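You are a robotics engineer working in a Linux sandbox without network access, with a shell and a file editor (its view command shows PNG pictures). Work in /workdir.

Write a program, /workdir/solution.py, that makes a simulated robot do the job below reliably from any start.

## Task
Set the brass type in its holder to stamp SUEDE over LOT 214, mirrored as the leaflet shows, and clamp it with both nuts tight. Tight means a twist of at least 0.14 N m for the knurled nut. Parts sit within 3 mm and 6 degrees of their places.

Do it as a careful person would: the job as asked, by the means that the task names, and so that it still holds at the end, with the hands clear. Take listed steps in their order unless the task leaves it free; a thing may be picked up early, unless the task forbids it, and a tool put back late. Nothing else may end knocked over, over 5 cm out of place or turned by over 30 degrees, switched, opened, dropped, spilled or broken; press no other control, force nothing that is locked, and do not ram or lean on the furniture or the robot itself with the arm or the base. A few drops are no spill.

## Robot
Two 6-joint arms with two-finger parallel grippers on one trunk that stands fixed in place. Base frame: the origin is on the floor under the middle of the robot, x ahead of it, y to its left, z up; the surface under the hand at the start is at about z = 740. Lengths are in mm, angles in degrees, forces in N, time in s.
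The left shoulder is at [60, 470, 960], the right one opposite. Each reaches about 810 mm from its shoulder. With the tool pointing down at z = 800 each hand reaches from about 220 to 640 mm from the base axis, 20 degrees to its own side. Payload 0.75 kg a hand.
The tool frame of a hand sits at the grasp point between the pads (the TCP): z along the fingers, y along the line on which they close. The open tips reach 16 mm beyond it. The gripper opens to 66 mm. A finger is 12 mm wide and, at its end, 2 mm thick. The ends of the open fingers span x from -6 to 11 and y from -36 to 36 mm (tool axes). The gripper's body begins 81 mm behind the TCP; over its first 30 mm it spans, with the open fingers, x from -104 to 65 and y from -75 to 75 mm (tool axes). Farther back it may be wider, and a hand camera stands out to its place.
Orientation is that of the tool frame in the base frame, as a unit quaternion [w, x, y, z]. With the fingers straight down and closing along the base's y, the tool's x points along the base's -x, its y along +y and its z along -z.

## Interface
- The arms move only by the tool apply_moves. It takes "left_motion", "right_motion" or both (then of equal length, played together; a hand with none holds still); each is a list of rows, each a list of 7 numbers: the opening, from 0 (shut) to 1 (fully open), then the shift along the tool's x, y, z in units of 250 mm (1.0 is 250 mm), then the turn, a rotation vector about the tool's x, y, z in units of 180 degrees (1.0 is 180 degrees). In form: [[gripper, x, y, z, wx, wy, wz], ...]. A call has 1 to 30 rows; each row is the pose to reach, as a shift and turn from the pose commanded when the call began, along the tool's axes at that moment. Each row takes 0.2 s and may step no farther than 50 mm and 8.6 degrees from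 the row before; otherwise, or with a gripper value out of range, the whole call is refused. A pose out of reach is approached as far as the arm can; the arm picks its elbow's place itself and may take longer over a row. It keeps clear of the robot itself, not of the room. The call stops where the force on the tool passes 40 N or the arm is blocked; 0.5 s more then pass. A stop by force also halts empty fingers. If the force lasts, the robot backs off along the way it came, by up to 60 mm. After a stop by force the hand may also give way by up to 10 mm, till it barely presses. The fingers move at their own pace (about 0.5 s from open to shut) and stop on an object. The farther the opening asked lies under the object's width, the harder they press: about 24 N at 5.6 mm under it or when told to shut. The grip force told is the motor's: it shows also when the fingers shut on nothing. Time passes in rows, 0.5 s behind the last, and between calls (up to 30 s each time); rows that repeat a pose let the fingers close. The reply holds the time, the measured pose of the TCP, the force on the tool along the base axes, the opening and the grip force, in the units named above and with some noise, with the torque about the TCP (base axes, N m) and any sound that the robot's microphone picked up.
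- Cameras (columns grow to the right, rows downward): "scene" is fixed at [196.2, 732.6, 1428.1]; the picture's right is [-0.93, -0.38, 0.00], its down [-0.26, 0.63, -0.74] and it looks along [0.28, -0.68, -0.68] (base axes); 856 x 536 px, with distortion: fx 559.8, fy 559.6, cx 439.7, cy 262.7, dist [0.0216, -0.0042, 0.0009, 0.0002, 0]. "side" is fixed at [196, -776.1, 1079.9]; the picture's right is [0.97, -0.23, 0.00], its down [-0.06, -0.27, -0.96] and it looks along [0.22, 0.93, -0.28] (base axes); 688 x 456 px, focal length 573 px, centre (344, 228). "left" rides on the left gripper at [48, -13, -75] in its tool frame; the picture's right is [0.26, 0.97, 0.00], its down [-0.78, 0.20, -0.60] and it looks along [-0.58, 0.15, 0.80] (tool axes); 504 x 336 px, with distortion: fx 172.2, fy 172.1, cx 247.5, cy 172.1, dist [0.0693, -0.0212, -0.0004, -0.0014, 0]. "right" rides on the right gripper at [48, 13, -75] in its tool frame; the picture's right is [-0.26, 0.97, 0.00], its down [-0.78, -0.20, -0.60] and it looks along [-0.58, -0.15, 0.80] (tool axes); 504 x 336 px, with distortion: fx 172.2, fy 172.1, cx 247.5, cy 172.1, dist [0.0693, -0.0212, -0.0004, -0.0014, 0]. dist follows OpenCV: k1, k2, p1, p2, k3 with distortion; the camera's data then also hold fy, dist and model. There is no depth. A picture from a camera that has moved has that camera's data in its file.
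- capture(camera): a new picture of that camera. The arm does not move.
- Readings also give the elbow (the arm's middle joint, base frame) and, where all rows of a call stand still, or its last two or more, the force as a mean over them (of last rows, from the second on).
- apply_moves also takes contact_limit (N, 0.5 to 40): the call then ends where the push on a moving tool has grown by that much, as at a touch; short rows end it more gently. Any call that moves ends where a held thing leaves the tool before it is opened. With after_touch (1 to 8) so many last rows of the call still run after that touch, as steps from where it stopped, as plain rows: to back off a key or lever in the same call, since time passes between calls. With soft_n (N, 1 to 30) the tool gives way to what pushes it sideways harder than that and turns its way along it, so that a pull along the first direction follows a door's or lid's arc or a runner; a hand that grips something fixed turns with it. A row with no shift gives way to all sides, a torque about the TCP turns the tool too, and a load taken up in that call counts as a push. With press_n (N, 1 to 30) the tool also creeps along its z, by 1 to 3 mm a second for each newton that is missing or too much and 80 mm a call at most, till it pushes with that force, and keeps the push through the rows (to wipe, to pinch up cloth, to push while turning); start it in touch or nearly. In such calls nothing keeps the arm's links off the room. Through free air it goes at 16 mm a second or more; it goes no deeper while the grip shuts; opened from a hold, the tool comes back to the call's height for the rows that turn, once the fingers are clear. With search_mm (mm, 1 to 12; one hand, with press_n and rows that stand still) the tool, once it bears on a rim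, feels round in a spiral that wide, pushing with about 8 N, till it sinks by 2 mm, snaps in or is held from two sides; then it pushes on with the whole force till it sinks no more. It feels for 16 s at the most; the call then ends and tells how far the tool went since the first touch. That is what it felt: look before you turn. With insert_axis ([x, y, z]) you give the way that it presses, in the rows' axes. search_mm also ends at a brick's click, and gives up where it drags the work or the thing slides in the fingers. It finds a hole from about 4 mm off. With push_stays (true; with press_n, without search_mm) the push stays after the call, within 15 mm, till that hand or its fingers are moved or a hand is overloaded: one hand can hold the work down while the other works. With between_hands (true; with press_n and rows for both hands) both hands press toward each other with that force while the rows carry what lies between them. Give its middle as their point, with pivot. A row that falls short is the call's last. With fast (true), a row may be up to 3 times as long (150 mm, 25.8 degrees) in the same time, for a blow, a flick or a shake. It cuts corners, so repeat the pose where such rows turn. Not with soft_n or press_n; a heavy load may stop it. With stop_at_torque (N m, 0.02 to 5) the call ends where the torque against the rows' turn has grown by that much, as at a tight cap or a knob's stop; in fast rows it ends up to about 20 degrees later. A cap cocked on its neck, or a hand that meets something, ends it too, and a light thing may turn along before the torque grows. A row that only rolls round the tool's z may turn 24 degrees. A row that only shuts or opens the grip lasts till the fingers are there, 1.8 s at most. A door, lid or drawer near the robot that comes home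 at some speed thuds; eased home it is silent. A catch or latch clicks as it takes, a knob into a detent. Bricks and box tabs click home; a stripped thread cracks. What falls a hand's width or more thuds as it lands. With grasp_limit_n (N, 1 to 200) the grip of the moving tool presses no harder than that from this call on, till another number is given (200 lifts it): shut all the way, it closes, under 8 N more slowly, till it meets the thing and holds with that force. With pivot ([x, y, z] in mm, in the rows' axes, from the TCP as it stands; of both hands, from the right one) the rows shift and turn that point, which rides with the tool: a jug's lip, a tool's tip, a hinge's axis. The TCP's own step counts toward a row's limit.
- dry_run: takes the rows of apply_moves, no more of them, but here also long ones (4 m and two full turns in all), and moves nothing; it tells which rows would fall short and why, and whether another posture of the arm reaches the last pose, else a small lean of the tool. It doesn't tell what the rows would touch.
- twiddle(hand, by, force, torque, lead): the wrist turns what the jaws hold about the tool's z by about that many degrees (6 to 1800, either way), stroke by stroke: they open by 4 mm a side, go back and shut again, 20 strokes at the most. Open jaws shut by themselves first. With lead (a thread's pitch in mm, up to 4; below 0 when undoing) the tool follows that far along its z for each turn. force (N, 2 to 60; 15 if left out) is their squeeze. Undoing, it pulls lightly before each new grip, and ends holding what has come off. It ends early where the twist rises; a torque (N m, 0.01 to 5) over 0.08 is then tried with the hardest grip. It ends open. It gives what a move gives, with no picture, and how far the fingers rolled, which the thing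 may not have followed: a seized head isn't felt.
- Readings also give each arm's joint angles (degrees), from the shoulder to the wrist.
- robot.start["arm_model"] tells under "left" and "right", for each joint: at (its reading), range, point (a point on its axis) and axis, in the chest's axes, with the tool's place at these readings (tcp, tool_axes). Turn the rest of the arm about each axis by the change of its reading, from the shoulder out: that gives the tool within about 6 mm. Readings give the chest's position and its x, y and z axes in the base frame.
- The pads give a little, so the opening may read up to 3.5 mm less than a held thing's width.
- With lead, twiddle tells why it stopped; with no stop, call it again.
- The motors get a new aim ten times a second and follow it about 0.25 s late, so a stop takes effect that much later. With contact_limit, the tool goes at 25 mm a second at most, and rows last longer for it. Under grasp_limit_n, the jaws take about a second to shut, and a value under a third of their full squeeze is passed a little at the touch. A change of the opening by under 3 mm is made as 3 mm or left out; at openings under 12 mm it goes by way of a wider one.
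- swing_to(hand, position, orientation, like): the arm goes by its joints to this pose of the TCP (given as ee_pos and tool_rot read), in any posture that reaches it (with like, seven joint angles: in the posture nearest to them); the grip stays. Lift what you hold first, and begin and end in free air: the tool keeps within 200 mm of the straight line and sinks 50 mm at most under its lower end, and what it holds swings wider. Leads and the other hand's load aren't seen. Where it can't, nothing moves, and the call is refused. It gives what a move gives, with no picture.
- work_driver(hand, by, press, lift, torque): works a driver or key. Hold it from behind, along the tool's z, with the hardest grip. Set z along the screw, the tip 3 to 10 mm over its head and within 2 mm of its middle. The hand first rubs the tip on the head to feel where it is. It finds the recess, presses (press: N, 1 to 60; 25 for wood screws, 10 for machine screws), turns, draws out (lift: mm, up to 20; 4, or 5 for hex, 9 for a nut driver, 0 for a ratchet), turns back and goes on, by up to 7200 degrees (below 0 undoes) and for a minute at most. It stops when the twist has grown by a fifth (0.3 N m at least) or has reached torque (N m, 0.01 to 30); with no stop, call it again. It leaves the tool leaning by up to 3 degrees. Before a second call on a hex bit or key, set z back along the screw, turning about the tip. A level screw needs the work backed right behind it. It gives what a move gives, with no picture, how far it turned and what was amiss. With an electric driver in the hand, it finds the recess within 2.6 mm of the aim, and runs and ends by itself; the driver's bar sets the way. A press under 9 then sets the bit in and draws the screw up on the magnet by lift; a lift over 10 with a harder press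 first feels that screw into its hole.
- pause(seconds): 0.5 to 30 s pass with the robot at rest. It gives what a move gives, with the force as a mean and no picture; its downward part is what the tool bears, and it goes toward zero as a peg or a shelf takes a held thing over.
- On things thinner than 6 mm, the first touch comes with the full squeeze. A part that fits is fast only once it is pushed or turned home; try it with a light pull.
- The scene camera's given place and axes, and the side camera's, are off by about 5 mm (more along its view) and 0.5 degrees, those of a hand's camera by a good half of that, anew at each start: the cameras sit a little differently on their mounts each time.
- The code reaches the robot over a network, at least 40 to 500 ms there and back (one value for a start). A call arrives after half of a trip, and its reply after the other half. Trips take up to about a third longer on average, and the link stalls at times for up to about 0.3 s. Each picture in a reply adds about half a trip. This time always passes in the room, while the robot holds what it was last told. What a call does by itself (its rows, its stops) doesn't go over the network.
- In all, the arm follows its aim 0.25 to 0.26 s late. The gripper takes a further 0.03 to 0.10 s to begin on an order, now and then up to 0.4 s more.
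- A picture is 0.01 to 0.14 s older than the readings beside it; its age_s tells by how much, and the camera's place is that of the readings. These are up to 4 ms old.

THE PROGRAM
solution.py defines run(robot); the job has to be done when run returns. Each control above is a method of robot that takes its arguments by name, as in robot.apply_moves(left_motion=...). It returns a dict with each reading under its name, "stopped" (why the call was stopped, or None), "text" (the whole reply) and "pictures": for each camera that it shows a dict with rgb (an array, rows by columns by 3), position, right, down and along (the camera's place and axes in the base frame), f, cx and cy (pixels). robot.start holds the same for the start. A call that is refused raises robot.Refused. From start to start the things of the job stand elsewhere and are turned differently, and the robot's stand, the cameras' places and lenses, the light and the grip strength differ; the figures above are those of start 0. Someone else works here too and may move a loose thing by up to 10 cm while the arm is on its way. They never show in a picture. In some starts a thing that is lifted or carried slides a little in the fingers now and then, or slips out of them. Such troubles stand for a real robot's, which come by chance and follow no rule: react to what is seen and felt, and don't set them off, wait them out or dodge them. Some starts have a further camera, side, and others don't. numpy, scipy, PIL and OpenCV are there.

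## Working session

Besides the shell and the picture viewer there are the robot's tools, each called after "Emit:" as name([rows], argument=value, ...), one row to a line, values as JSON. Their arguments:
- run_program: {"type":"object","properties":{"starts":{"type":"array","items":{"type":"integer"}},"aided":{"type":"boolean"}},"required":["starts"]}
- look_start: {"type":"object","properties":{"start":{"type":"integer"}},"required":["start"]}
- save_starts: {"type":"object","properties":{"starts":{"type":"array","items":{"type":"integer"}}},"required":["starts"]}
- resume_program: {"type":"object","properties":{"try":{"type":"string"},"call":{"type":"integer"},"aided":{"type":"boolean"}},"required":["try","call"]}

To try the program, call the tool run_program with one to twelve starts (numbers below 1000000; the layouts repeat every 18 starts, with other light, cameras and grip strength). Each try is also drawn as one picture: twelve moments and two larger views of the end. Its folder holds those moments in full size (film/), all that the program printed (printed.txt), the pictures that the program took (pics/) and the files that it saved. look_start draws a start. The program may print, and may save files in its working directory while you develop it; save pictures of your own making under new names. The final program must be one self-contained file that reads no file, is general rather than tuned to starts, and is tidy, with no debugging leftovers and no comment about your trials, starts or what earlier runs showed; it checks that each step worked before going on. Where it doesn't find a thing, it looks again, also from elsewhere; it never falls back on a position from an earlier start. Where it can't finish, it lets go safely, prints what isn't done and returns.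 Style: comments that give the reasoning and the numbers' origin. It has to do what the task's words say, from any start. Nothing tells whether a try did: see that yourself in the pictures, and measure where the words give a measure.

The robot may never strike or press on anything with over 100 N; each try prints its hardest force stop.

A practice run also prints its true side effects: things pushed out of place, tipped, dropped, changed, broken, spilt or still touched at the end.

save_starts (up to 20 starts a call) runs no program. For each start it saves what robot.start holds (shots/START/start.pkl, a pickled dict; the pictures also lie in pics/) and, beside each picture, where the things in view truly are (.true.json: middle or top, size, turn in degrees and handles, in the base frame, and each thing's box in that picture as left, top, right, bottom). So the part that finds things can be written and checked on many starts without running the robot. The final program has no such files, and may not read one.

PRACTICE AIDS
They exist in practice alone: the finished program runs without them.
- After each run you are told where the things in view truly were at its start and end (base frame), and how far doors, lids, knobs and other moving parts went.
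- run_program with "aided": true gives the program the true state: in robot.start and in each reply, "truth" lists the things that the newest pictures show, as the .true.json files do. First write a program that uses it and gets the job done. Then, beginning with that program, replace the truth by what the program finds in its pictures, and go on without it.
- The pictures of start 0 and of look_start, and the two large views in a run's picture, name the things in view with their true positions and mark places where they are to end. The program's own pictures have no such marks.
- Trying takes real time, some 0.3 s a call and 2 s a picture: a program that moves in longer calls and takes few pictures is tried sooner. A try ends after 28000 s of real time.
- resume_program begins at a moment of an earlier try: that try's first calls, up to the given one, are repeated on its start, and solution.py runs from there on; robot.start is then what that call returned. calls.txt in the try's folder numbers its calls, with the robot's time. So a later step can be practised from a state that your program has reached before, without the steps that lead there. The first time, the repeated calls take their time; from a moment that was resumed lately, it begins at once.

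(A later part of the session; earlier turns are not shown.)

```bash
cd /workdir && cat src/60_bench.py
```

```text
# ---------------------------------------------------------------- moving about and looking

TRAVEL_Z = MAT_Z + 50       # 8 mm over the tallest thing: type set in the holder
STOCK = {"bar": 1, "nut": 2, "type": 13, "spacer": 1}       # 11 sorts for the job and 2 spares
# Scores of an outline's fit: the right one gets 0.4 to 0.7, chance edges get up to 0.4.
SURE, DOUBTFUL = 0.42, 0.27


class Bench:
    """Both arms and what is known of the things on the table."""

    def __init__(self, robot):
        self.robot = robot
        self.arms = [Arm(robot, "left"), Arm(robot, "right")]
        self.layout = self.holder = self.rest = None
        self.loose = []         # types, spacer, bar and nuts that lie about
        self.fitted = []        # what is in or on the holder
        self.active = None      # the one arm that is not parked
        self.held = None        # what it holds, posed in its tool frame
        self.origin = None      # the tool's pose when it took that
        self.astray = []        # things that have to be looked for
        self.random = np.random.default_rng(0)

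    # ---- keeping clear

    def obstacles(self, skip=()):
        things = [*self.layout.fixtures, self.holder, self.rest, *self.loose, *self.fitted]
        return [thing for thing in things if thing and thing not in skip]

    def room(self, poses, gap, skip=(), load=None):
        """The least clearance (mm, up to 20) of the hand and its load at each of the tool poses."""
        local, extra = hand_points(gap)
        if load is not None:
            local, extra = np.vstack([local, load]), np.r_[extra, np.zeros(len(load))]
        poses = np.reshape(poses, (-1, 4, 4))
        points = local @ poses[:, :3, :3].transpose(0, 2, 1) + poses[:, None, :3, 3]
        least = (points[..., 2] - extra).min(1) - MAT_Z
        low, high = points.min((0, 1)), points.max((0, 1))
        for thing in self.obstacles(skip):
            a, b = thing.corners.min(0) - 26, thing.corners.max(0) + 26
            if (a < high).all() and (b > low).all():
                rows, columns = np.nonzero(((points > a) & (points < b)).all(-1))
                np.minimum.at(least, rows, thing.distance(points[rows, columns]) - extra[columns])
        return np.minimum(least, 20)

    def grounds(self, xy):
        """The heights on which something at about xy may rest."""
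        board, holder = self.layout.inside_board(xy), -self.holder.beside(xy)
        return ([MAT_Z] * int(max(board, holder) < 12) + [BOARD_TOP] * int(board > -12)
                + [HOLDER_TOP] * int(holder > -8) + [HOLDER_TOP - POCKET_DEPTH] * int(holder > 8))

    def resting_poses(self, thing, ups):
        """Poses with room for a thing and the fingers, closest together where both arms reach."""
        plan = Plan(self.layout.low + 35, self.layout.high - 35, 8.0)
        free = np.min([other.beside(plan.xy) for other in self.obstacles([thing]) if other.name != "board"], 0) > 32
        depth = self.layout.inside_board(plan.xy)
        reach = np.max([norm(plan.xy - arm.shoulder[:2], axis=-1) for arm in self.arms], 0)
        half, poses = 72 if thing.name == "bar" else 1, []
        for degrees in range(0, 360, 20 if thing.name == "nut" else 30):
            outline = rectangle(-half, half, -1, 1) @ about(Z, degrees)[:2, :2].T
            fits = np.any([plan.mean_over(np.float32(free & level), outline) > 0.99
                           for level in (depth < -30, depth > 22)], 0)
            xy = plan.xy[fits][np.argsort(reach[fits])]
            for spacing in range(50, 122, 6):
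                if len(xy):
                    poses += [resting(thing.shape, up, xy[0], self.grounds(xy[0])[0], degrees) for up in ups]
                    xy = xy[norm(xy - xy[0], axis=1) > spacing]
        return poses

    def load_points(self):
        return self.held and apply(self.held.T, self.held.shape.marks[::3, :3])

    def lowest(self, poses, gap):
        """The height of the lowest point of the hand and its load."""
        points = np.vstack([hand_points(gap)[0]] + ([self.load_points()] if self.held else []))
        return (poses[..., 2, :3] @ points.T).min(-1) + poses[..., 2, 3]

    def hover(self, arm, T, gap=OPEN):
        """The pose over T from which the hand may travel; at the end of its reach, further in."""
        height = max(TRAVEL_Z + 5 - self.lowest(T, gap), 0)
        inward = unit((arm.shoulder - T[:3, 3]) * [1, 1, 0])
        tops = [shifted(T, height * (Z + slope * inward)) for slope in (0, 0.15, 0.3, 0.6, 1)]
        return max(tops, key=lambda top: min(arm.slack(top) - min(arm.slack(T), 0), -2))

    def rise(self, **options):
        arm = self.active
        for _ in range(3):
            if self.lowest(arm.tool, arm.gap) > TRAVEL_Z:
                return
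            arm.line(self.hover(arm, arm.tool, arm.gap), **options)
        raise Trouble(f"the {arm.name} hand does not come clear")

    def use(self, arm):
        if self.active not in (None, arm):
            self.park(self.active)
        self.active = arm

    def park(self, arm):
        """Out to its own side, clear of the other arm and of the job."""
        goal = pose([270, arm.side * 410, 930], DOWN)
        if self.layout:
            self.travel(arm, goal, OPEN, ease=False)
        else:
            arm.swing(arm.joints_for(goal), OPEN, ease=False)
        self.active = None

    def travel(self, arm, goal, opening=None, ease=True):
        """Goes to a pose in free air by the lowest clear way, so that a slipping load falls little."""
        self.use(arm)
        self.rise()
        load, gap, start = self.load_points(), max(arm.gap, opening or 0), arm.tool
        ends = np.array([start, goal])
        margin = min(self.room(ends, gap, load=load).min() - 1, 8)
        floor = min(self.lowest(ends, gap).min() - 0.5, TRAVEL_Z)
        least = min(arm.slack(ends).min(), 0) - 2
        # Beside the leaflet the way in and out is along x, and the wrist has room to turn only
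        # in front of the shoulder.
        home = arm.joints_for(pose([340, arm.side * 330, 930], DOWN))
        for by_home, back_a, back_b, lift in sorted(
                itertools.product((0, 1), (0, 70, 160), (0, 70, 160), (0, 15, 35, 70, 120)),
                key=lambda way: np.dot(way, [400, 1, 1, 2])):
            A, B = shifted(start, [-back_a, 0, lift]), shifted(goal, [-back_b, 0, lift])
            if min(arm.slack(A), arm.slack(B)) < least:
                continue
            stops = [arm.joints_for(A), arm.joints_for(B)]
            stops[1:1] = [np.r_[home[:5], q[5]] for q in stops] * by_home
            legs = [arm.swing_path(*pair) for pair in zip(stops, stops[1:])]
            path = np.vstack([arm.line_path(start, A, 30)] * bool(lift or back_a) + legs
                             + [arm.line_path(B, goal, 25)] * bool(lift or back_b))
            if np.isnan(path).any():
                continue
            poses = np.array([arm.tool_at(q) for q in path])
            if (arm.slack(poses).min() > least and self.lowest(poses, gap).min() > floor
                    and self.room(poses, gap, load=load).min() > margin):
                return arm.follow(path, opening, ease)
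        raise Trouble("no clear way for the arm")

    # ---- pictures

    def look_at(self, target, distance=110, earlier=()):
        """A picture of a point from about that far, from another side than the earlier views."""
        count, options = 1500, []
        for arm in self.arms:
            uniform = self.random.uniform
            R = Rotation.from_euler("zyz", np.c_[uniform(-180, 180, count), uniform(0, 42, count),
                                                 uniform(-180, 180, count)], True).as_matrix() @ DOWN
            # The fingers hide the picture's lower half.
            ray = np.c_[uniform(-0.5, 0.5, count), uniform(-0.62, -0.3, count), np.ones(count)]
            ray = np.einsum("nij,nj->ni", R @ arm.camera[:3, :3], unit(ray))
            far = distance * uniform(1, 2, count)
            poses = np.tile(np.eye(4), (count, 1, 1))
            poses[:, :3, :3], poses[:, :3, 3] = R, target - ray * far[:, None] - R @ arm.camera[:3, 3]
            cost = (1.5 * far / distance + 6 * (ray[:, 2] + 0.85) ** 2 + 0.5 * (arm is not self.active)
                    + 0.3 * abs(arm.joints_for(poses) - arm.q).max(1))
            for view in earlier:
                cost += 2 * np.exp(-np.sum((ray - unit(target - view.eye)) ** 2, 1) / 0.3)
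            usable = (arm.slack(poses) > 3) & (poses[:, 2, 3] > TRAVEL_Z + 18) & (ray[:, 2] < -0.55)
            options += [(cost[k], arm, poses[k]) for k in np.flatnonzero(usable)]
        for _, arm, T in sorted(options, key=lambda option: option[0])[:300]:
            if self.lowest(T, OPEN) > TRAVEL_Z + 5 and self.room(T, OPEN) > 9:
                self.travel(arm, T, OPEN)
                return arm.look()
        if distance > 400:
            raise Trouble("no place to look from")
        return self.look_at(target, 1.3 * distance, earlier)

    def look_round(self, target, distance, count, views=()):
        views = list(views)
        for _ in range(count):
            views.append(self.look_at(target, distance, views))
        return views

    def mat_middle(self):
        """Roughly where the mat lies sideways, from the first pictures."""
        ys = []
        for arm in self.arms:
            view = View(self.robot.start["pictures"][arm.name], arm.gains)
            pixels = np.argwhere(view.classes["mat"])[::20, ::-1]
            if len(pixels):
                rays = unit(view.rays(pixels)) @ view.T[:3, :3].T
                rays = rays[rays[:, 2] < -0.4]
                ys.extend(view.eye[1] + rays[:, 1] * (MAT_Z - view.eye[2]) / rays[:, 2])
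        return np.percentile(ys, [1, 99]).mean() if ys else 0.0

    def sweep(self, arm, middle):
        """Pictures of an arm's half of the mat; the turns of the wrist also calibrate the arm."""
        self.use(arm)
        views = []
        for x, out, z, spin, lean in ((340, 330, 890, 0, 0), (390, 300, 880, 25, 25), (420, 250, 870, 100, 0),
                                      (350, 190, 880, -20, 0), (400, 150, 890, -35, 25), (330, 40, 880, 20, 0),
                                      (400, 30, 900, 0, 25), (410, 140, 870, -90, 10), (420, 320, 870, -140, 0)):
            T = pose([x, middle + arm.side * out, z], about(Z, spin * arm.side) @ about(Y, -lean) @ DOWN)
            for _ in range(14):
                if arm.slack(T) > 1:
                    arm.swing(arm.joints_for(T), OPEN, ease=False)
                    views.append(arm.look())
                    break
                T = shifted(T, 15 * unit((arm.shoulder - T[:3, 3]) * [1, 1, 0]))
        if len(arm.sightings) < 4:
            raise Trouble(f"the {arm.name} camera cannot make out the mat's grid")
        for view in views:
            arm.place(view)
        return views

    def survey(self):
        """Calibrates the arms, maps the table and takes stock."""
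        left, right = self.arms
        middle = self.mat_middle()
        for arm in self.arms:
            arm.resync()
        self.park(right)
        first = self.sweep(left, middle)
        right.fit[13:15] = left.fit[13:15]
        second = self.sweep(right, middle)
        self.agree(first, second)
        views = first + second
        self.layout = Layout(views)
        for y in (self.layout.low[1] + 90, self.layout.high[1] - 90):       # beside the leaflet
            views.append(self.look_at(np.array([self.layout.high[0] - 130, y, MAT_Z]), 190))
        self.holder = self.layout.find_holder(views) or self.layout.find_holder(self.look_everywhere())
        if not self.holder:
            raise Trouble("the holder is not in view")
        self.loose = []
        for kind in STOCK:
            self.take_stock(views, kind)

    def look_everywhere(self):
        """Pictures of the whole mat, from other places each time."""
        (x0, y0), (x1, y1) = self.layout.low, self.layout.high
        targets = [(x, y) for y in np.linspace(y0 + 70, y1 - 70, 4) for x in (x0 + 80, self.layout.front[0, 3] - 70)]
        targets = [(x1 - 130, y0 + 90), *targets, (x1 - 130, y1 - 90)]
        return [self.look_at(np.array([*xy, MAT_Z]), 170) for xy in targets]

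    def agree(self, first, second):
        """The grid repeats every 50 mm: shifts the right arm's frame to where both see the same."""
        eyes = np.array([view.eye[:2] for view in first + second]).mean(0)
        plan = Plan(eyes - [100, 250], eyes + [300, 250], 5.0)
        a, b = ([plan.painted(views, name, MAT_Z + 10) for name in ("wood", "red", "gold", "blue")]
                for views in (first, second))
        steps = max(itertools.product((-1, 0, 1), repeat=2),
                    key=lambda s: np.sum(a * np.roll(b, (10 * s[1], 10 * s[0]), (1, 2))))
        self.arms[1].fit[13:15] += 50 * np.array(steps)
        for view in second:
            self.arms[1].place(view)

    # ---- taking stock

    def read_upright(self, views, xy):
        thing = max((read_face(views, pose([*xy, ground + 13]), range(0, 360, 10), FLAT)
                     for ground in self.grounds(xy)), key=lambda thing: thing.score)
        # A tilted face may pass for another glyph, but then the body's edges do not fit.
        edges = refine(views, thing.shape, thing.T, FLAT, (2,))[1]
        return thing if thing.score > 0.9 and edges > SURE else None

    def recognise(self, views, kind, xy):
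        """What the views show of that kind near xy, or None."""
        thing = kind == "type" and self.read_upright(views, xy)
        if thing:
            return thing
        thing = find_posture(views, kind, xy, self.grounds(xy))
        if kind == "type":
            read = read_face(views, thing.T, (0, 180), (2, 2, 2, 5, 5, 5))
            if read.score > 0.85:
                return read
        apart = all(other.distance(thing.at) > 0 for other in self.obstacles(self.loose + self.fitted))
        return thing if thing.score > DOUBTFUL and apart and looks_like(views, thing) else None

    def inspect(self, kind, xy):
        """Looks closely, from further sides as long as there is doubt."""
        views = []
        for count in (2, 1, 1):
            views = self.look_round(np.array([*xy, MAT_Z + 14]), 110, count, views)
            thing = self.recognise(views, kind, xy)
            if thing and (thing.score > 0.9 or (len(views) > 2 and thing.score > SURE)):
                break
        return thing

    def note(self, thing):
        """Adds a thing to the stock, in place of what was thought to be there and of its own old entry."""
        self.loose = [other for other in self.loose if norm(other.at - thing.at) > 11]
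        alike = [other for other in self.loose if other.name == thing.name != "type"]
        if alike and len(alike) >= (2 if thing.name in ("E", "nut") else 1):
            self.loose.remove(min(alike, key=lambda other: norm(other.at - thing.at)))
        self.loose.append(thing)

    def take_stock(self, views, kind, near=None):
        """Adds what is lacking of a kind, from all over the table or from round a point."""
        if kind == "bar":
            bar = self.layout.find_bar(views)
            if bar:
                self.note(bar)
                if abs(bar.at[2] - BAR_ON_REST) < 3:
                    self.rest = Thing("rest", bar.T)
            return
        plan = Plan(self.layout.low - [30, 80], self.layout.high + [0, 80], 2.0)
        free = self.layout.workspace(plan, 45)
        distance = np.full(free.shape, 99) if near is None else norm(plan.xy - near, axis=-1)
        for thing in filter(None, (self.holder, self.rest)):    # they mirror other things' colours
            free &= (thing.beside(plan.xy) > 5) | (distance < 45)
        free &= distance < 130

        def painted(material, z):
            return plan.painted(views, material, MAT_Z + z, self.layout.leaflet)

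        if kind == "type":
            spots = plan.spots([(painted("gold", 12) + painted("brass", 12)) / 2], free, 0.1)
        elif kind == "nut":
            spots = plan.spots([painted("steel", z) for z in (7, 17)], free, 0.15)
        else:
            spots = plan.spots([painted("grey", z) for z in (9, 20, 30)], free, 0.06)
        spots = [xy for xy in spots if self.unclaimed(xy)][:self.lacking(kind) + 7]
        if near is not None:
            spots = spots[:3] + [near]
        for xy in spots if kind == "type" else []:
            close = sorted(views, key=lambda view: norm(view.eye - [*xy, MAT_Z]))
            close = [view for view in close if view.sees(view.pixels([[*xy, MAT_Z + 20]]))[0]][:4]
            thing = close and self.unclaimed(xy) and self.read_upright(close, xy)
            if thing:
                self.note(thing)
        doubtful = []
        for xy in spots:
            thing = self.lacking(kind) > 0 and self.unclaimed(xy) and self.inspect(kind, xy)
            say('  spot', kind, xy, thing and (thing.name, thing.at, round(tilt(thing.T)), round(thing.score, 2)))  # DEV
            if thing:
                (self.note if thing.score > SURE else doubtful.append)(thing)
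        for thing in sorted(doubtful, key=lambda thing: -thing.score):
            if self.lacking(kind) > 0 and self.unclaimed(thing.at[:2]):
                self.note(thing)

    def search(self, thing):
        """Looks for a thing within the 10 cm by which it may have been moved or have fallen."""
        self.loose, self.fitted = ([other for other in things if other is not thing]
                                   for things in (self.loose, self.fitted))
        views = self.look_round(np.array([*thing.at[:2], MAT_Z]), 160, 3)
        if thing is not self.holder:
            return self.take_stock(views, thing.kind, thing.at[:2])
        found = self.layout.find_holder(views) or self.layout.find_holder(self.look_everywhere())
        if not found:
            raise Lost(thing)
        self.move_holder(found.T)

    def search_everywhere(self, kind):
        self.loose = [thing for thing in self.loose if thing.kind != kind]
        self.take_stock(self.look_everywhere(), kind)

    def move_holder(self, T):
        for thing in self.fitted:
            thing.T = T @ inv(self.holder.T) @ thing.T
        self.holder.T = T

    def unclaimed(self, xy):
        return all(thing.beside(xy) > 5 for thing in self.loose) and all(
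            thing.beside(xy) > 0 for thing in self.fitted)

    def lacking(self, kind):
        return STOCK[kind] - sum(thing.kind == kind for thing in self.loose + self.fitted)
```

```bash
cd /workdir && cat src/65_plan.py src/70_handle.py
```

```text
# ---------------------------------------------------------------- planning how to move a thing

LEANS = np.arange(0, 360, 7.5)      # the directions of approach about a line of closing
APPROACH, RELEASE = 12.0, 7.0       # how much wider than a thing the fingers come and go
EXTRA_MOVE = 3.0                    # the cost of a move; a lean of 30 degrees costs 1
# Places of the fingertips against the middle of a pinch: to the side of it, and past it.
FINGERTIPS = np.array(list(itertools.product(PAD_X / 2 * np.arange(-3, 4), (0,), (4.5, 3.2, 2, 0.5, -1))))
LOOSE_HOLD = (FINGERTIPS[:, 0] / 8) ** 2 + ((4.5 - FINGERTIPS[:, 2]) / 6) ** 2


def pinches(thing, along=0.0):
    """Where the pads may take a thing: line of closing, middle (in its own axes), width, cost."""
    if thing.name == "nut":
        return [(about(Z, a) @ Y, 0 * Z, NUT, 0) for a in range(0, 360, 20)]
    if thing.name == "bar":         # so flat that it stays as the pads meet it, also askew
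        lines = [about(X, roll) @ Y * s for roll in range(-25, 26, 5) for s in (1, -1)]
        return [(line, along * X, abs(line) @ [0, BAR_WIDTH, BAR_HEIGHT], 20 * abs(line[2])) for line in lines]
    (foot, body), top = thing.shape.parts, 10 if thing.name == "spacer" else FACE
    middle, width = Z * (body.z0 + body.z1) / 2, 2 * body.outline[1, 0] + 0.4
    holds = [(Y, middle, BODY, 0), (X, middle, width, 0)]
    if tilt(thing.T) > 60:          # a pad on the face is a last resort
        holds.append((Z, Z * (foot.z0 + top) / 2, top - foot.z0, 9))
    return [(s * line, *rest) for line, *rest in holds for s in (1, -1)]


def rough_pinches(thing):
    """Askew or off the middle: good enough to bring a thing nearer, but not to fit it."""
    if thing.name == "bar":
        return pinches(thing, 35) + pinches(thing, -35)
    up, corners, holds = thing.T[2, :3], thing.shape.parts[-1].corners, []
    spins = (0,) if thing.name == "nut" else (-28, -14, 0, 14, 28)
    for (line, middle, width, cost), spin, roll in itertools.product(pinches(thing), spins, (-24, -12, 0, 12, 24)):
        skew = about(up, spin) @ about(unit(np.cross(up, line)), roll) @ line
        holds.append((skew, middle, width + np.ptp(corners @ skew) - np.ptp(corners @ line),
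                      cost + (spin / 20) ** 2 + (roll / 12) ** 2))
    return holds


def from_above(line):
    """The tool's axes for closing along a line, with the fingers as steep as they can be."""
    side = X if abs(line[2]) == 1 else unit(np.cross(Z, line))
    return np.array([side, line, np.cross(side, line)]).T


class Move(NamedTuple):
    """An arm takes a thing at the tool pose `grasp` and brings it to `target`."""

    arm: Arm
    grasp: np.ndarray       # in the thing's axes, like the pinch's line and middle
    line: np.ndarray
    middle: np.ndarray
    width: float
    target: np.ndarray
    rest: np.ndarray        # where the thing comes to rest from there
    final: bool
    rough: bool = False


class Planner:
    """The cheapest chain of moves that takes a thing to one of its goals.

    Far places can be reached only with a leaning hand, and a piece that lies on its side must
    be stood up, so a thing may have to be put down on a free spot and taken anew. The states
    are its present pose, the goals and a set of such resting poses; a grip joins two states if
    it is within reach at both. Clearances are checked only along the best chain.
    """

    def __init__(self, bench, thing, holds, goals, rests=(), lean_cost=1.0):
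        self.bench, self.thing = bench, thing
        self.states = np.array([thing.T, *goals, *rests])
        self.final = np.isin(np.arange(len(self.states)), 1 + np.arange(len(goals)))
        self.grips = [(arm, pose(middle, from_above(line) @ about(Y, lean)), width, cost)
                      for arm in bench.arms for line, middle, width, cost in holds for lean in LEANS]
        self.frames = np.array([grip[1] for grip in self.grips])
        self.checked = {}

        level = self.costs()
        self.take = level + [cost + 0.2 * (arm is not bench.active) for arm, _, _, cost in self.grips]
        self.put, self.tip = level.copy(), np.zeros(level.shape)
        # Put down tipped about the line of closing, it falls onto its base, if that leaves
        # 8 degrees to toppling. The tool then stands as for a neighbouring lean.
        size = np.ptp(thing.shape.corners, axis=0)
        limit = deg(np.arctan2(np.where(abs(self.frames[:, 1, 1]) > 0.5, size[0], size[1]), size[2])) - 8
        for steps in () if thing.name == "bar" else range(-6, 7):
            cost = np.roll(level.reshape(-1, len(LEANS)), -steps, 1).reshape(level.shape) + abs(steps) / 2
            better = (cost < self.put) & (abs(steps) * LEANS[1] <= limit) & ~self.final[:, None]
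            self.tip[better], self.put[better] = steps * LEANS[1], cost[better]
        self.put[0] = np.inf
        self.put[self.final] *= lean_cost
        if not goals:                   # it is only to be stood up, anywhere
            self.final[1:] = self.states[1:, 2, 2] > 0.99

    def costs(self):
        """For each state and grip: the tool's lean, the nearness of limits, and a stretched
        elbow, with which the arm scatters most."""
        T = self.states[:, None] @ (self.frames @ pose([-PAD_X, 0, 3 - TIP]))
        cost = np.full(T.shape[:2], np.inf)
        for arm in self.bench.arms:
            steep = (T[..., 2, 2] < -np.cos(rad(53))) & [grip[0] is arm for grip in self.grips]
            low = T[steep]
            slack = arm.slack(np.array([low, pose(45 * Z) @ low, low @ pose(-45 * Z)])).min(0)
            palm = (low[:, 2, :3] @ PALM_CORNERS.T).min(1) + low[:, 2, 3] - MAT_Z
            lean = deg(np.arccos(-low[:, 2, 2].clip(-1, 1)))
            stretch = ramp(deg(arm.joints_for(low)[:, 2]), 65, 29)
            cost[steep] = np.where((slack > 0) & (palm > 7), (lean / 30) ** 2 + ramp(slack, 10, 0)
                                   + 2 * ramp(palm, 25, 7) + 2 * stretch ** 2, np.inf)
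        return cost

    def to_go(self):
        """The cost from each state to a goal, and from holding each grip; by value iteration."""
        to_go = np.where(self.final, 0, np.inf)
        for _ in range(5):
            holding = (self.put + to_go[:, None]).min(0)
            to_go = np.where(self.final, 0, (self.take + holding).min(1) + EXTRA_MOVE)
        return to_go, holding

    def best_chain(self):
        """(from, grip, to) for each move; empty if there is none."""
        to_go, holding = self.to_go()
        chain, state = [], 0
        while np.isfinite(to_go[0]) and not self.final[state]:
            grip = np.argmin(self.take[state] + holding)
            chain.append((state, grip, np.argmin(self.put[:, grip] + to_go)))
            state = chain[-1][2]
        return chain

    def target(self, state, grip):
        T, corners = self.states[state], self.thing.shape.corners
        R = about((T @ self.frames[grip])[:3, 1], self.tip[state, grip]) @ T[:3, :3]
        lift = (corners @ T[2, :3]).min() - (corners @ R[2]).min()
        if self.thing.name == "bar":    # held askew, it has one finger under it
            lift += BAR_WIDTH * abs(self.frames[grip][2, 1])
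        return pose(T[:3, 3] + lift * Z, R)

    def grasps(self, grip):
        """The tool's poses in the thing's axes for each of the fingertips' places."""
        frame = self.frames[grip]
        grasps = frame @ [pose(place - [PAD_X, 0, TIP]) for place in FINGERTIPS]
        if self.thing.name == "bar":
            # No finger fits between bar and type, so the tips go no deeper than its underside.
            # Held off its middle it droops, so what touches it is centred.
            pads = apply(grasps[0], finger_points(self.grips[grip][2], range(12))[:, :, ::2].reshape(2, -1, 3))
            deeper = frame[:3, 2] * (pads[..., 2].min(1).max() + BAR_HEIGHT / 2 - 0.3) / -frame[2, 2]
            touching = (pads + deeper)[abs(pads[..., 2] + deeper[2]) < BAR_HEIGHT / 2]
            grasps = pose(deeper + X * (frame[0, 3] - touching[:, 0].mean())) @ grasps
        return grasps

    def crowding(self, taking, state, grip):
        """What each place of the fingertips costs at one end of a move; the best is charged once."""
        if (taking, state, grip) not in self.checked:
            width, grasps = self.grips[grip][2], self.grasps(grip)
            poses = (self.states[state] if taking else self.target(state, grip)) @ grasps
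            wide = width + (APPROACH if taking else RELEASE)
            if self.thing.name == "bar":
                usable = (FINGERTIPS[:, 0] == 0) & (FINGERTIPS[:, 2] > 3)
            elif self.thing.name == "nut":          # on the wrist's axis
                usable = (FINGERTIPS[:, 0] == PAD_X) & (FINGERTIPS[:, 2] > 0)
            else:                                   # off the piece's own foot
                fingers = finger_points(width + 3, range(0, 24, 2)).reshape(-1, 3)
                usable = np.array([self.thing.shape.distance(apply(T, fingers)).min() > 1.4 for T in grasps])
            room = np.where(usable, 20.0, 0)
            # The open hand comes and goes along its fingers, the loaded one straight up and down.
            for height, (way, gap) in itertools.product((0, 7, 18, 35), ((-poses[0, :3, 2], wide), (Z, width - 1))):
                if (room > 0.6).any():
                    raised = pose(way * height) @ poses[room > 0.6]
                    room[room > 0.6] = np.minimum(room[room > 0.6], self.bench.room(raised, gap, [self.thing]))
            cost = np.where(room > 0.6, 2 * ramp(room, 3, 0) ** 2, np.inf) + LOOSE_HOLD
            (self.take if taking else self.put)[state, grip] += max(cost.min() - 0.3, 0)
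            self.checked[taking, state, grip] = cost
        return self.checked[taking, state, grip]

    def first_move(self):
        """None if there is no way."""
        while len(self.checked) < 1500:
            chain, known = self.best_chain(), len(self.checked)
            if not chain:
                break
            costs = [self.crowding(True, start, grip) + self.crowding(False, end, grip)
                     for start, grip, end in chain]
            blocked = [link for link, cost in zip(chain, costs) if np.isinf(cost.min())]
            if len(self.checked) == known and blocked:      # each end is free, but not for one hold
                self.put[blocked[0][2], blocked[0][1]] = np.inf
            elif len(self.checked) == known:
                _, grip, end = chain[0]
                arm, frame, width, _ = self.grips[grip]
                return Move(arm, self.grasps(grip)[costs[0].argmin()], frame[:3, 1], frame[:3, 3], width,
                            self.target(end, grip), self.states[end], self.final[end])
        return None


# ---------------------------------------------------------------- taking and putting down

class Handler(Bench):
    """Moves loose things, checking by picture and by the fingers' gap at each step."""

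    def screened(self, view, subject):
        """The view without the load and the small things that may stand before the subject."""
        things = [thing for thing in self.loose + self.fitted if thing is not subject]
        if subject.name not in ("holder", "bar"):
            things = [thing for thing in things if thing.name != "bar"
                      and norm(thing.at - view.eye) < norm(subject.at - view.eye)]
        if self.held:
            things.append(self.held.moved(view.arm.tool))
        return view.without([solid for thing in things for solid in thing.solids])

    def confirm(self, view, thing):
        """Sharpens a thing's pose from a close picture, and reads a type that has been stood up."""
        views = [self.screened(view, thing)]
        level = tilt(thing.T) < 3
        if thing.kind == "type" and level:
            unread = thing.name == "type"
            seen = read_face(views, thing.T, (-10, 0, 10) + (170, 180, 190) * unread, FLAT)
            T, there = seen.T, seen.score > 0.85 if unread else seen.score > 0.8 and seen.name == thing.name
            score = seen.score  # DEV
            if there:
                thing.name, thing.shape = seen.name, seen.shape
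        else:
            # From one start alone, the outline may lock onto a neighbouring parallel edge.
            steps = (0,) if thing.name == "bar" else (0, -7, 7)
            fits = [refine(views, thing.shape, shifted(thing.T, [x, y, 0]),
                           FLAT if level else (3, 3, 0.3, 2, 2, 6), axes=np.eye(3))
                    for x, y in itertools.product(steps, repeat=2)]
            T, score = max(fits, key=lambda fit: fit[1] - 0.005 * norm((fit[0] - thing.T)[:3, 3]))
            there = score > 0.58 or (score > 0.25 and looks_like(views, Thing(thing.name, T, thing.shape)))
        say('  confirm', thing.name, (T - thing.T)[:3, 3], round(score, 2), there, truth_miss(self, thing.name, T))  # DEV
        if thing.name == "bar":         # this one view hardly shows where it lies lengthwise
            slid = (inv(thing.T) @ T)[0, 3]
            T, there = T @ pose(-slid * X), there and abs(slid) < 2.5
        if not there:
            raise Lost(thing)
        thing.T = T

    def grasp(self, thing, move):
        """Shuts the fingers on a thing and returns its pose in the tool frame; None, with the
        hand still open, if it lies otherwise than planned."""
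        arm, planned = move.arm, thing.T
        self.travel(arm, self.hover(arm, thing.T @ move.grasp @ pose(-30 * Z)), move.width + APPROACH)
        self.confirm(arm.look(), thing)
        if norm((thing.T - planned)[:3, 3]) > 3 or angle(thing.T, planned) > 4 and thing.kind != "nut":
            return None
        if thing.kind == "nut":         # its turn about its own axis means nothing
            thing.T = pose(thing.at, planned[:3, :3])
        goal = thing.T @ move.grasp
        arm.approach(goal @ pose(-2 * Z), -30 * goal[:3, 2], learning=0.5)
        if norm((arm.tool - goal)[:3, 3]) > 8:
            raise Lost(thing)
        arm.settle(goal, -6 * goal[:3, 2], 1.2, 0.7 if thing.name == "bar" else 1.2)
        arm.grip(0)
        say('  grasp', thing.name, arm.name, 'lean', round(180 - tilt(arm.tool)), 'width', move.width, 'gap', arm.gap, 'final', move.final, (inv(goal) @ arm.tool)[:3, 3])  # DEV
        if not move.width - (14 if move.rough else 4.5) < arm.gap < move.width + 1.5:
            raise Lost(thing)

        # The pads centre the thing and turn it flat to them.
        T = inv(arm.tool) @ thing.T
        R = turn(np.cross(T[:3, :3] @ move.line, Y))
        T = pose(PAD_X * X + TIP * Z, R) @ pose(-PAD_X * X - TIP * Z) @ T
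        return shifted(T, -apply(T, move.middle)[1] * Y)

    def plan(self, thing, goals, lean_cost=1.0):
        """The next move toward one of the goals; with none, toward standing anywhere."""
        ups = [Z, -Z] if thing.name == "nut" or tilt(thing.T) > 135 else [Z]
        if thing.name not in ("nut", "bar") and tilt(thing.T) > 20:
            side = resting_ups(thing.shape)[2]
            ups += [X, -X, side, side * [1, -1, 1]]
        rests = np.reshape(self.resting_poses(thing, ups), (-1, 4, 4))
        planner = Planner(self, thing, pinches(thing), goals, rests, lean_cost)
        move = planner.first_move()
        if move:
            return move
        # No square grip can take it: it is first hauled, lying as it does, to a better place.
        up = max(ups, key=lambda up: up @ thing.T[2, :3])
        to_go = np.where(rests[:, 2, :3] @ up > 0.99, planner.to_go()[0][1 + len(goals):], np.inf)
        best = [rests[k] for k in np.argsort(to_go)[:50] if np.isfinite(to_go[k])]
        move = best and Planner(self, thing, rough_pinches(thing), best).first_move()
        if move:
            return move._replace(final=False, rough=True)
        raise Lost(thing, "cannot be taken where it lies")

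    def fetch(self, thing, goals, lean_cost=1.0):
        """Brings a thing into the hand, in a grip that suits one of its goals; returns that move."""
        for _ in range(8):
            move = self.plan(thing, goals, lean_cost)
            T = self.grasp(thing, move)
            if T is not None:
                self.loose.remove(thing)
                self.held, self.origin = Thing(thing.name, T, thing.shape), move.arm.tool
                if not move.rough:
                    self.check_load(move.arm.look(), lifted=False)
                self.rise()
                if move.final:
                    return move
                thing = self.put_down(move)
        raise Trouble(f"the {thing.name} does not come to lie well")

    def check_load(self, view, lifted=True):
        """Measures the load's place in the fingers.

        This view can hardly tell sideways from downward. So a picture before the lift settles
        the one, and later pictures show how far the load has slid down.
        """
        tool, held = view.arm.tool, self.held
        if view.arm.gap < 4:
            raise Trouble(f"the {held.name} has slipped out of the fingers")
        axes, before = from_above(tool[:3, 1]), tool @ held.T

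        def fit(freedom, slide=0, reaches=(6, 5, 4, 3, 2, 2)):
            return refine([view], held.shape, shifted(before, -slide * Z), freedom, reaches, axes)

        if held.name == "bar":          # it may droop, and nothing shows a shift along it
            T, score = fit((0.02, 0.7, 0.5, 3, 8, 1), reaches=(9, 6, 5, 4, 3, 2, 2))
        else:
            T, score = fit((1, 0.7, 0.2, 0.5, 0.3, 0.5))
            if lifted:
                fits = [fit((0.03, 0.7, 2, 0.5, 0.3, 0.5), slide) for slide in (0, 3, 6)]
                slid = max(fits, key=lambda found: found[1] + 0.1 * (found is fits[0]))
                say('  slide', np.array([[(before - f[0])[2, 3], f[1]] for f in fits]).ravel(), round(score, 2))  # DEV
                if (before - slid[0])[2, 3] > 1.2 and slid[1] > score - 0.1:
                    T, score = slid
        say('  load', held.name, (T - before)[:3, 3] @ axes, deg(turn_of((inv(tool) @ T)[:3, :3] @ held.T[:3, :3].T)), round(score, 2), 'gap', view.arm.gap, truth_miss(self, held.name, T))  # DEV
        view.meta['load'] = held.name, held.T  # DEV
        if score < 0.25 or norm((T - before)[:3, 3]) > 4.5:
            raise Trouble(f"the {held.name} does not sit well in the fingers")
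        held.T = inv(tool) @ T

    def let_go(self):
        """Opens the hand and draws it back. Returns the load, if any, as it was let go."""
        arm = self.active
        if not arm:
            return None
        if arm.opening == 0:
            arm.grip(arm.gap + RELEASE + 1)
        thing, self.held = self.held and self.held.moved(arm.tool), None
        back = arm.tool @ pose(-30 * Z)
        if arm.slack(back) > -4 and self.room(back, arm.gap) > min(self.room(arm.tool, arm.gap), 3):
            arm.nudge(back, 10)
        self.rise(learning=0)
        return thing

    def lower(self, goal):
        """Sets the load down, aiming a little too low so that it surely touches."""
        arm = self.active
        arm.approach(shifted(goal, -1.5 * Z), 12 * Z)
        if (arm.tool - goal)[2, 3] > 1.5:
            arm.nudge(shifted(arm.tool, -3 * Z))

    def put_down(self, move):
        arm = move.arm
        self.travel(arm, self.hover(arm, move.target @ inv(self.held.T), arm.gap))
        if not move.rough or self.held.name == "bar":       # a piece may have turned in the pads
            self.check_load(arm.look())
        self.lower(move.target @ inv(self.held.T))
        thing = self.let_go()
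        # If it was tipped, it has fallen over the edge on which it stood.
        heights = thing.corners[:, 2]
        edge = thing.shape.corners[heights < heights.min() + 3].mean(0)
        xy = (apply(thing.T, edge) - move.rest[:3, :3] @ edge)[:2]
        thing.T = pose([*xy, move.rest[2, 3]], move.rest[:3, :3])
        self.loose.append(thing)
        self.confirm(arm.look(), thing)
        return thing

    def check_holder(self, views):
        """Follows the holder, which may have shifted, and all that is in it."""
        views = [self.screened(view, self.holder) for view in views]
        T, score = refine(views, self.holder.shape, self.holder.T, FLAT)
        say('  holder', (T - self.holder.T)[:2, 3], round(yaw(T @ inv(self.holder.T)), 2), round(score, 2), [view.located is not None for view in views])  # DEV
        if score < 0.25:
            raise Lost(self.holder)
        self.move_holder(T)

    def recover(self):
        """Brings the hand into free air, open and empty; a load goes back to where it was taken."""
        arm = self.active
        if not arm:
            return
        if self.held and arm.gap > 4 and arm.opening == 0:
            self.rise(learning=0)
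            arm.resync()
            self.travel(arm, self.hover(arm, self.origin, arm.gap))
            self.lower(shifted(self.origin, Z))
        if self.held:
            self.astray.append(self.held.moved(arm.tool))
        self.let_go()
        arm.resync()

    def stand_back(self):
        self.recover()
        self.use(None)

    def insist(self, step, *details):
        """Runs a step again after each trouble, having looked anew for what went astray."""
        trouble = None
        for _ in range(8):
            try:
                if trouble:
                    self.recover()
                while self.astray:
                    self.search(self.astray.pop())
                return step(*details)
            except (Trouble, self.robot.Refused) as error:
                say('TROUBLE', error)  # DEV
                trouble = str(error)
                if isinstance(error, Lost):
                    self.astray.append(error.thing)
        raise Trouble(trouble)
```

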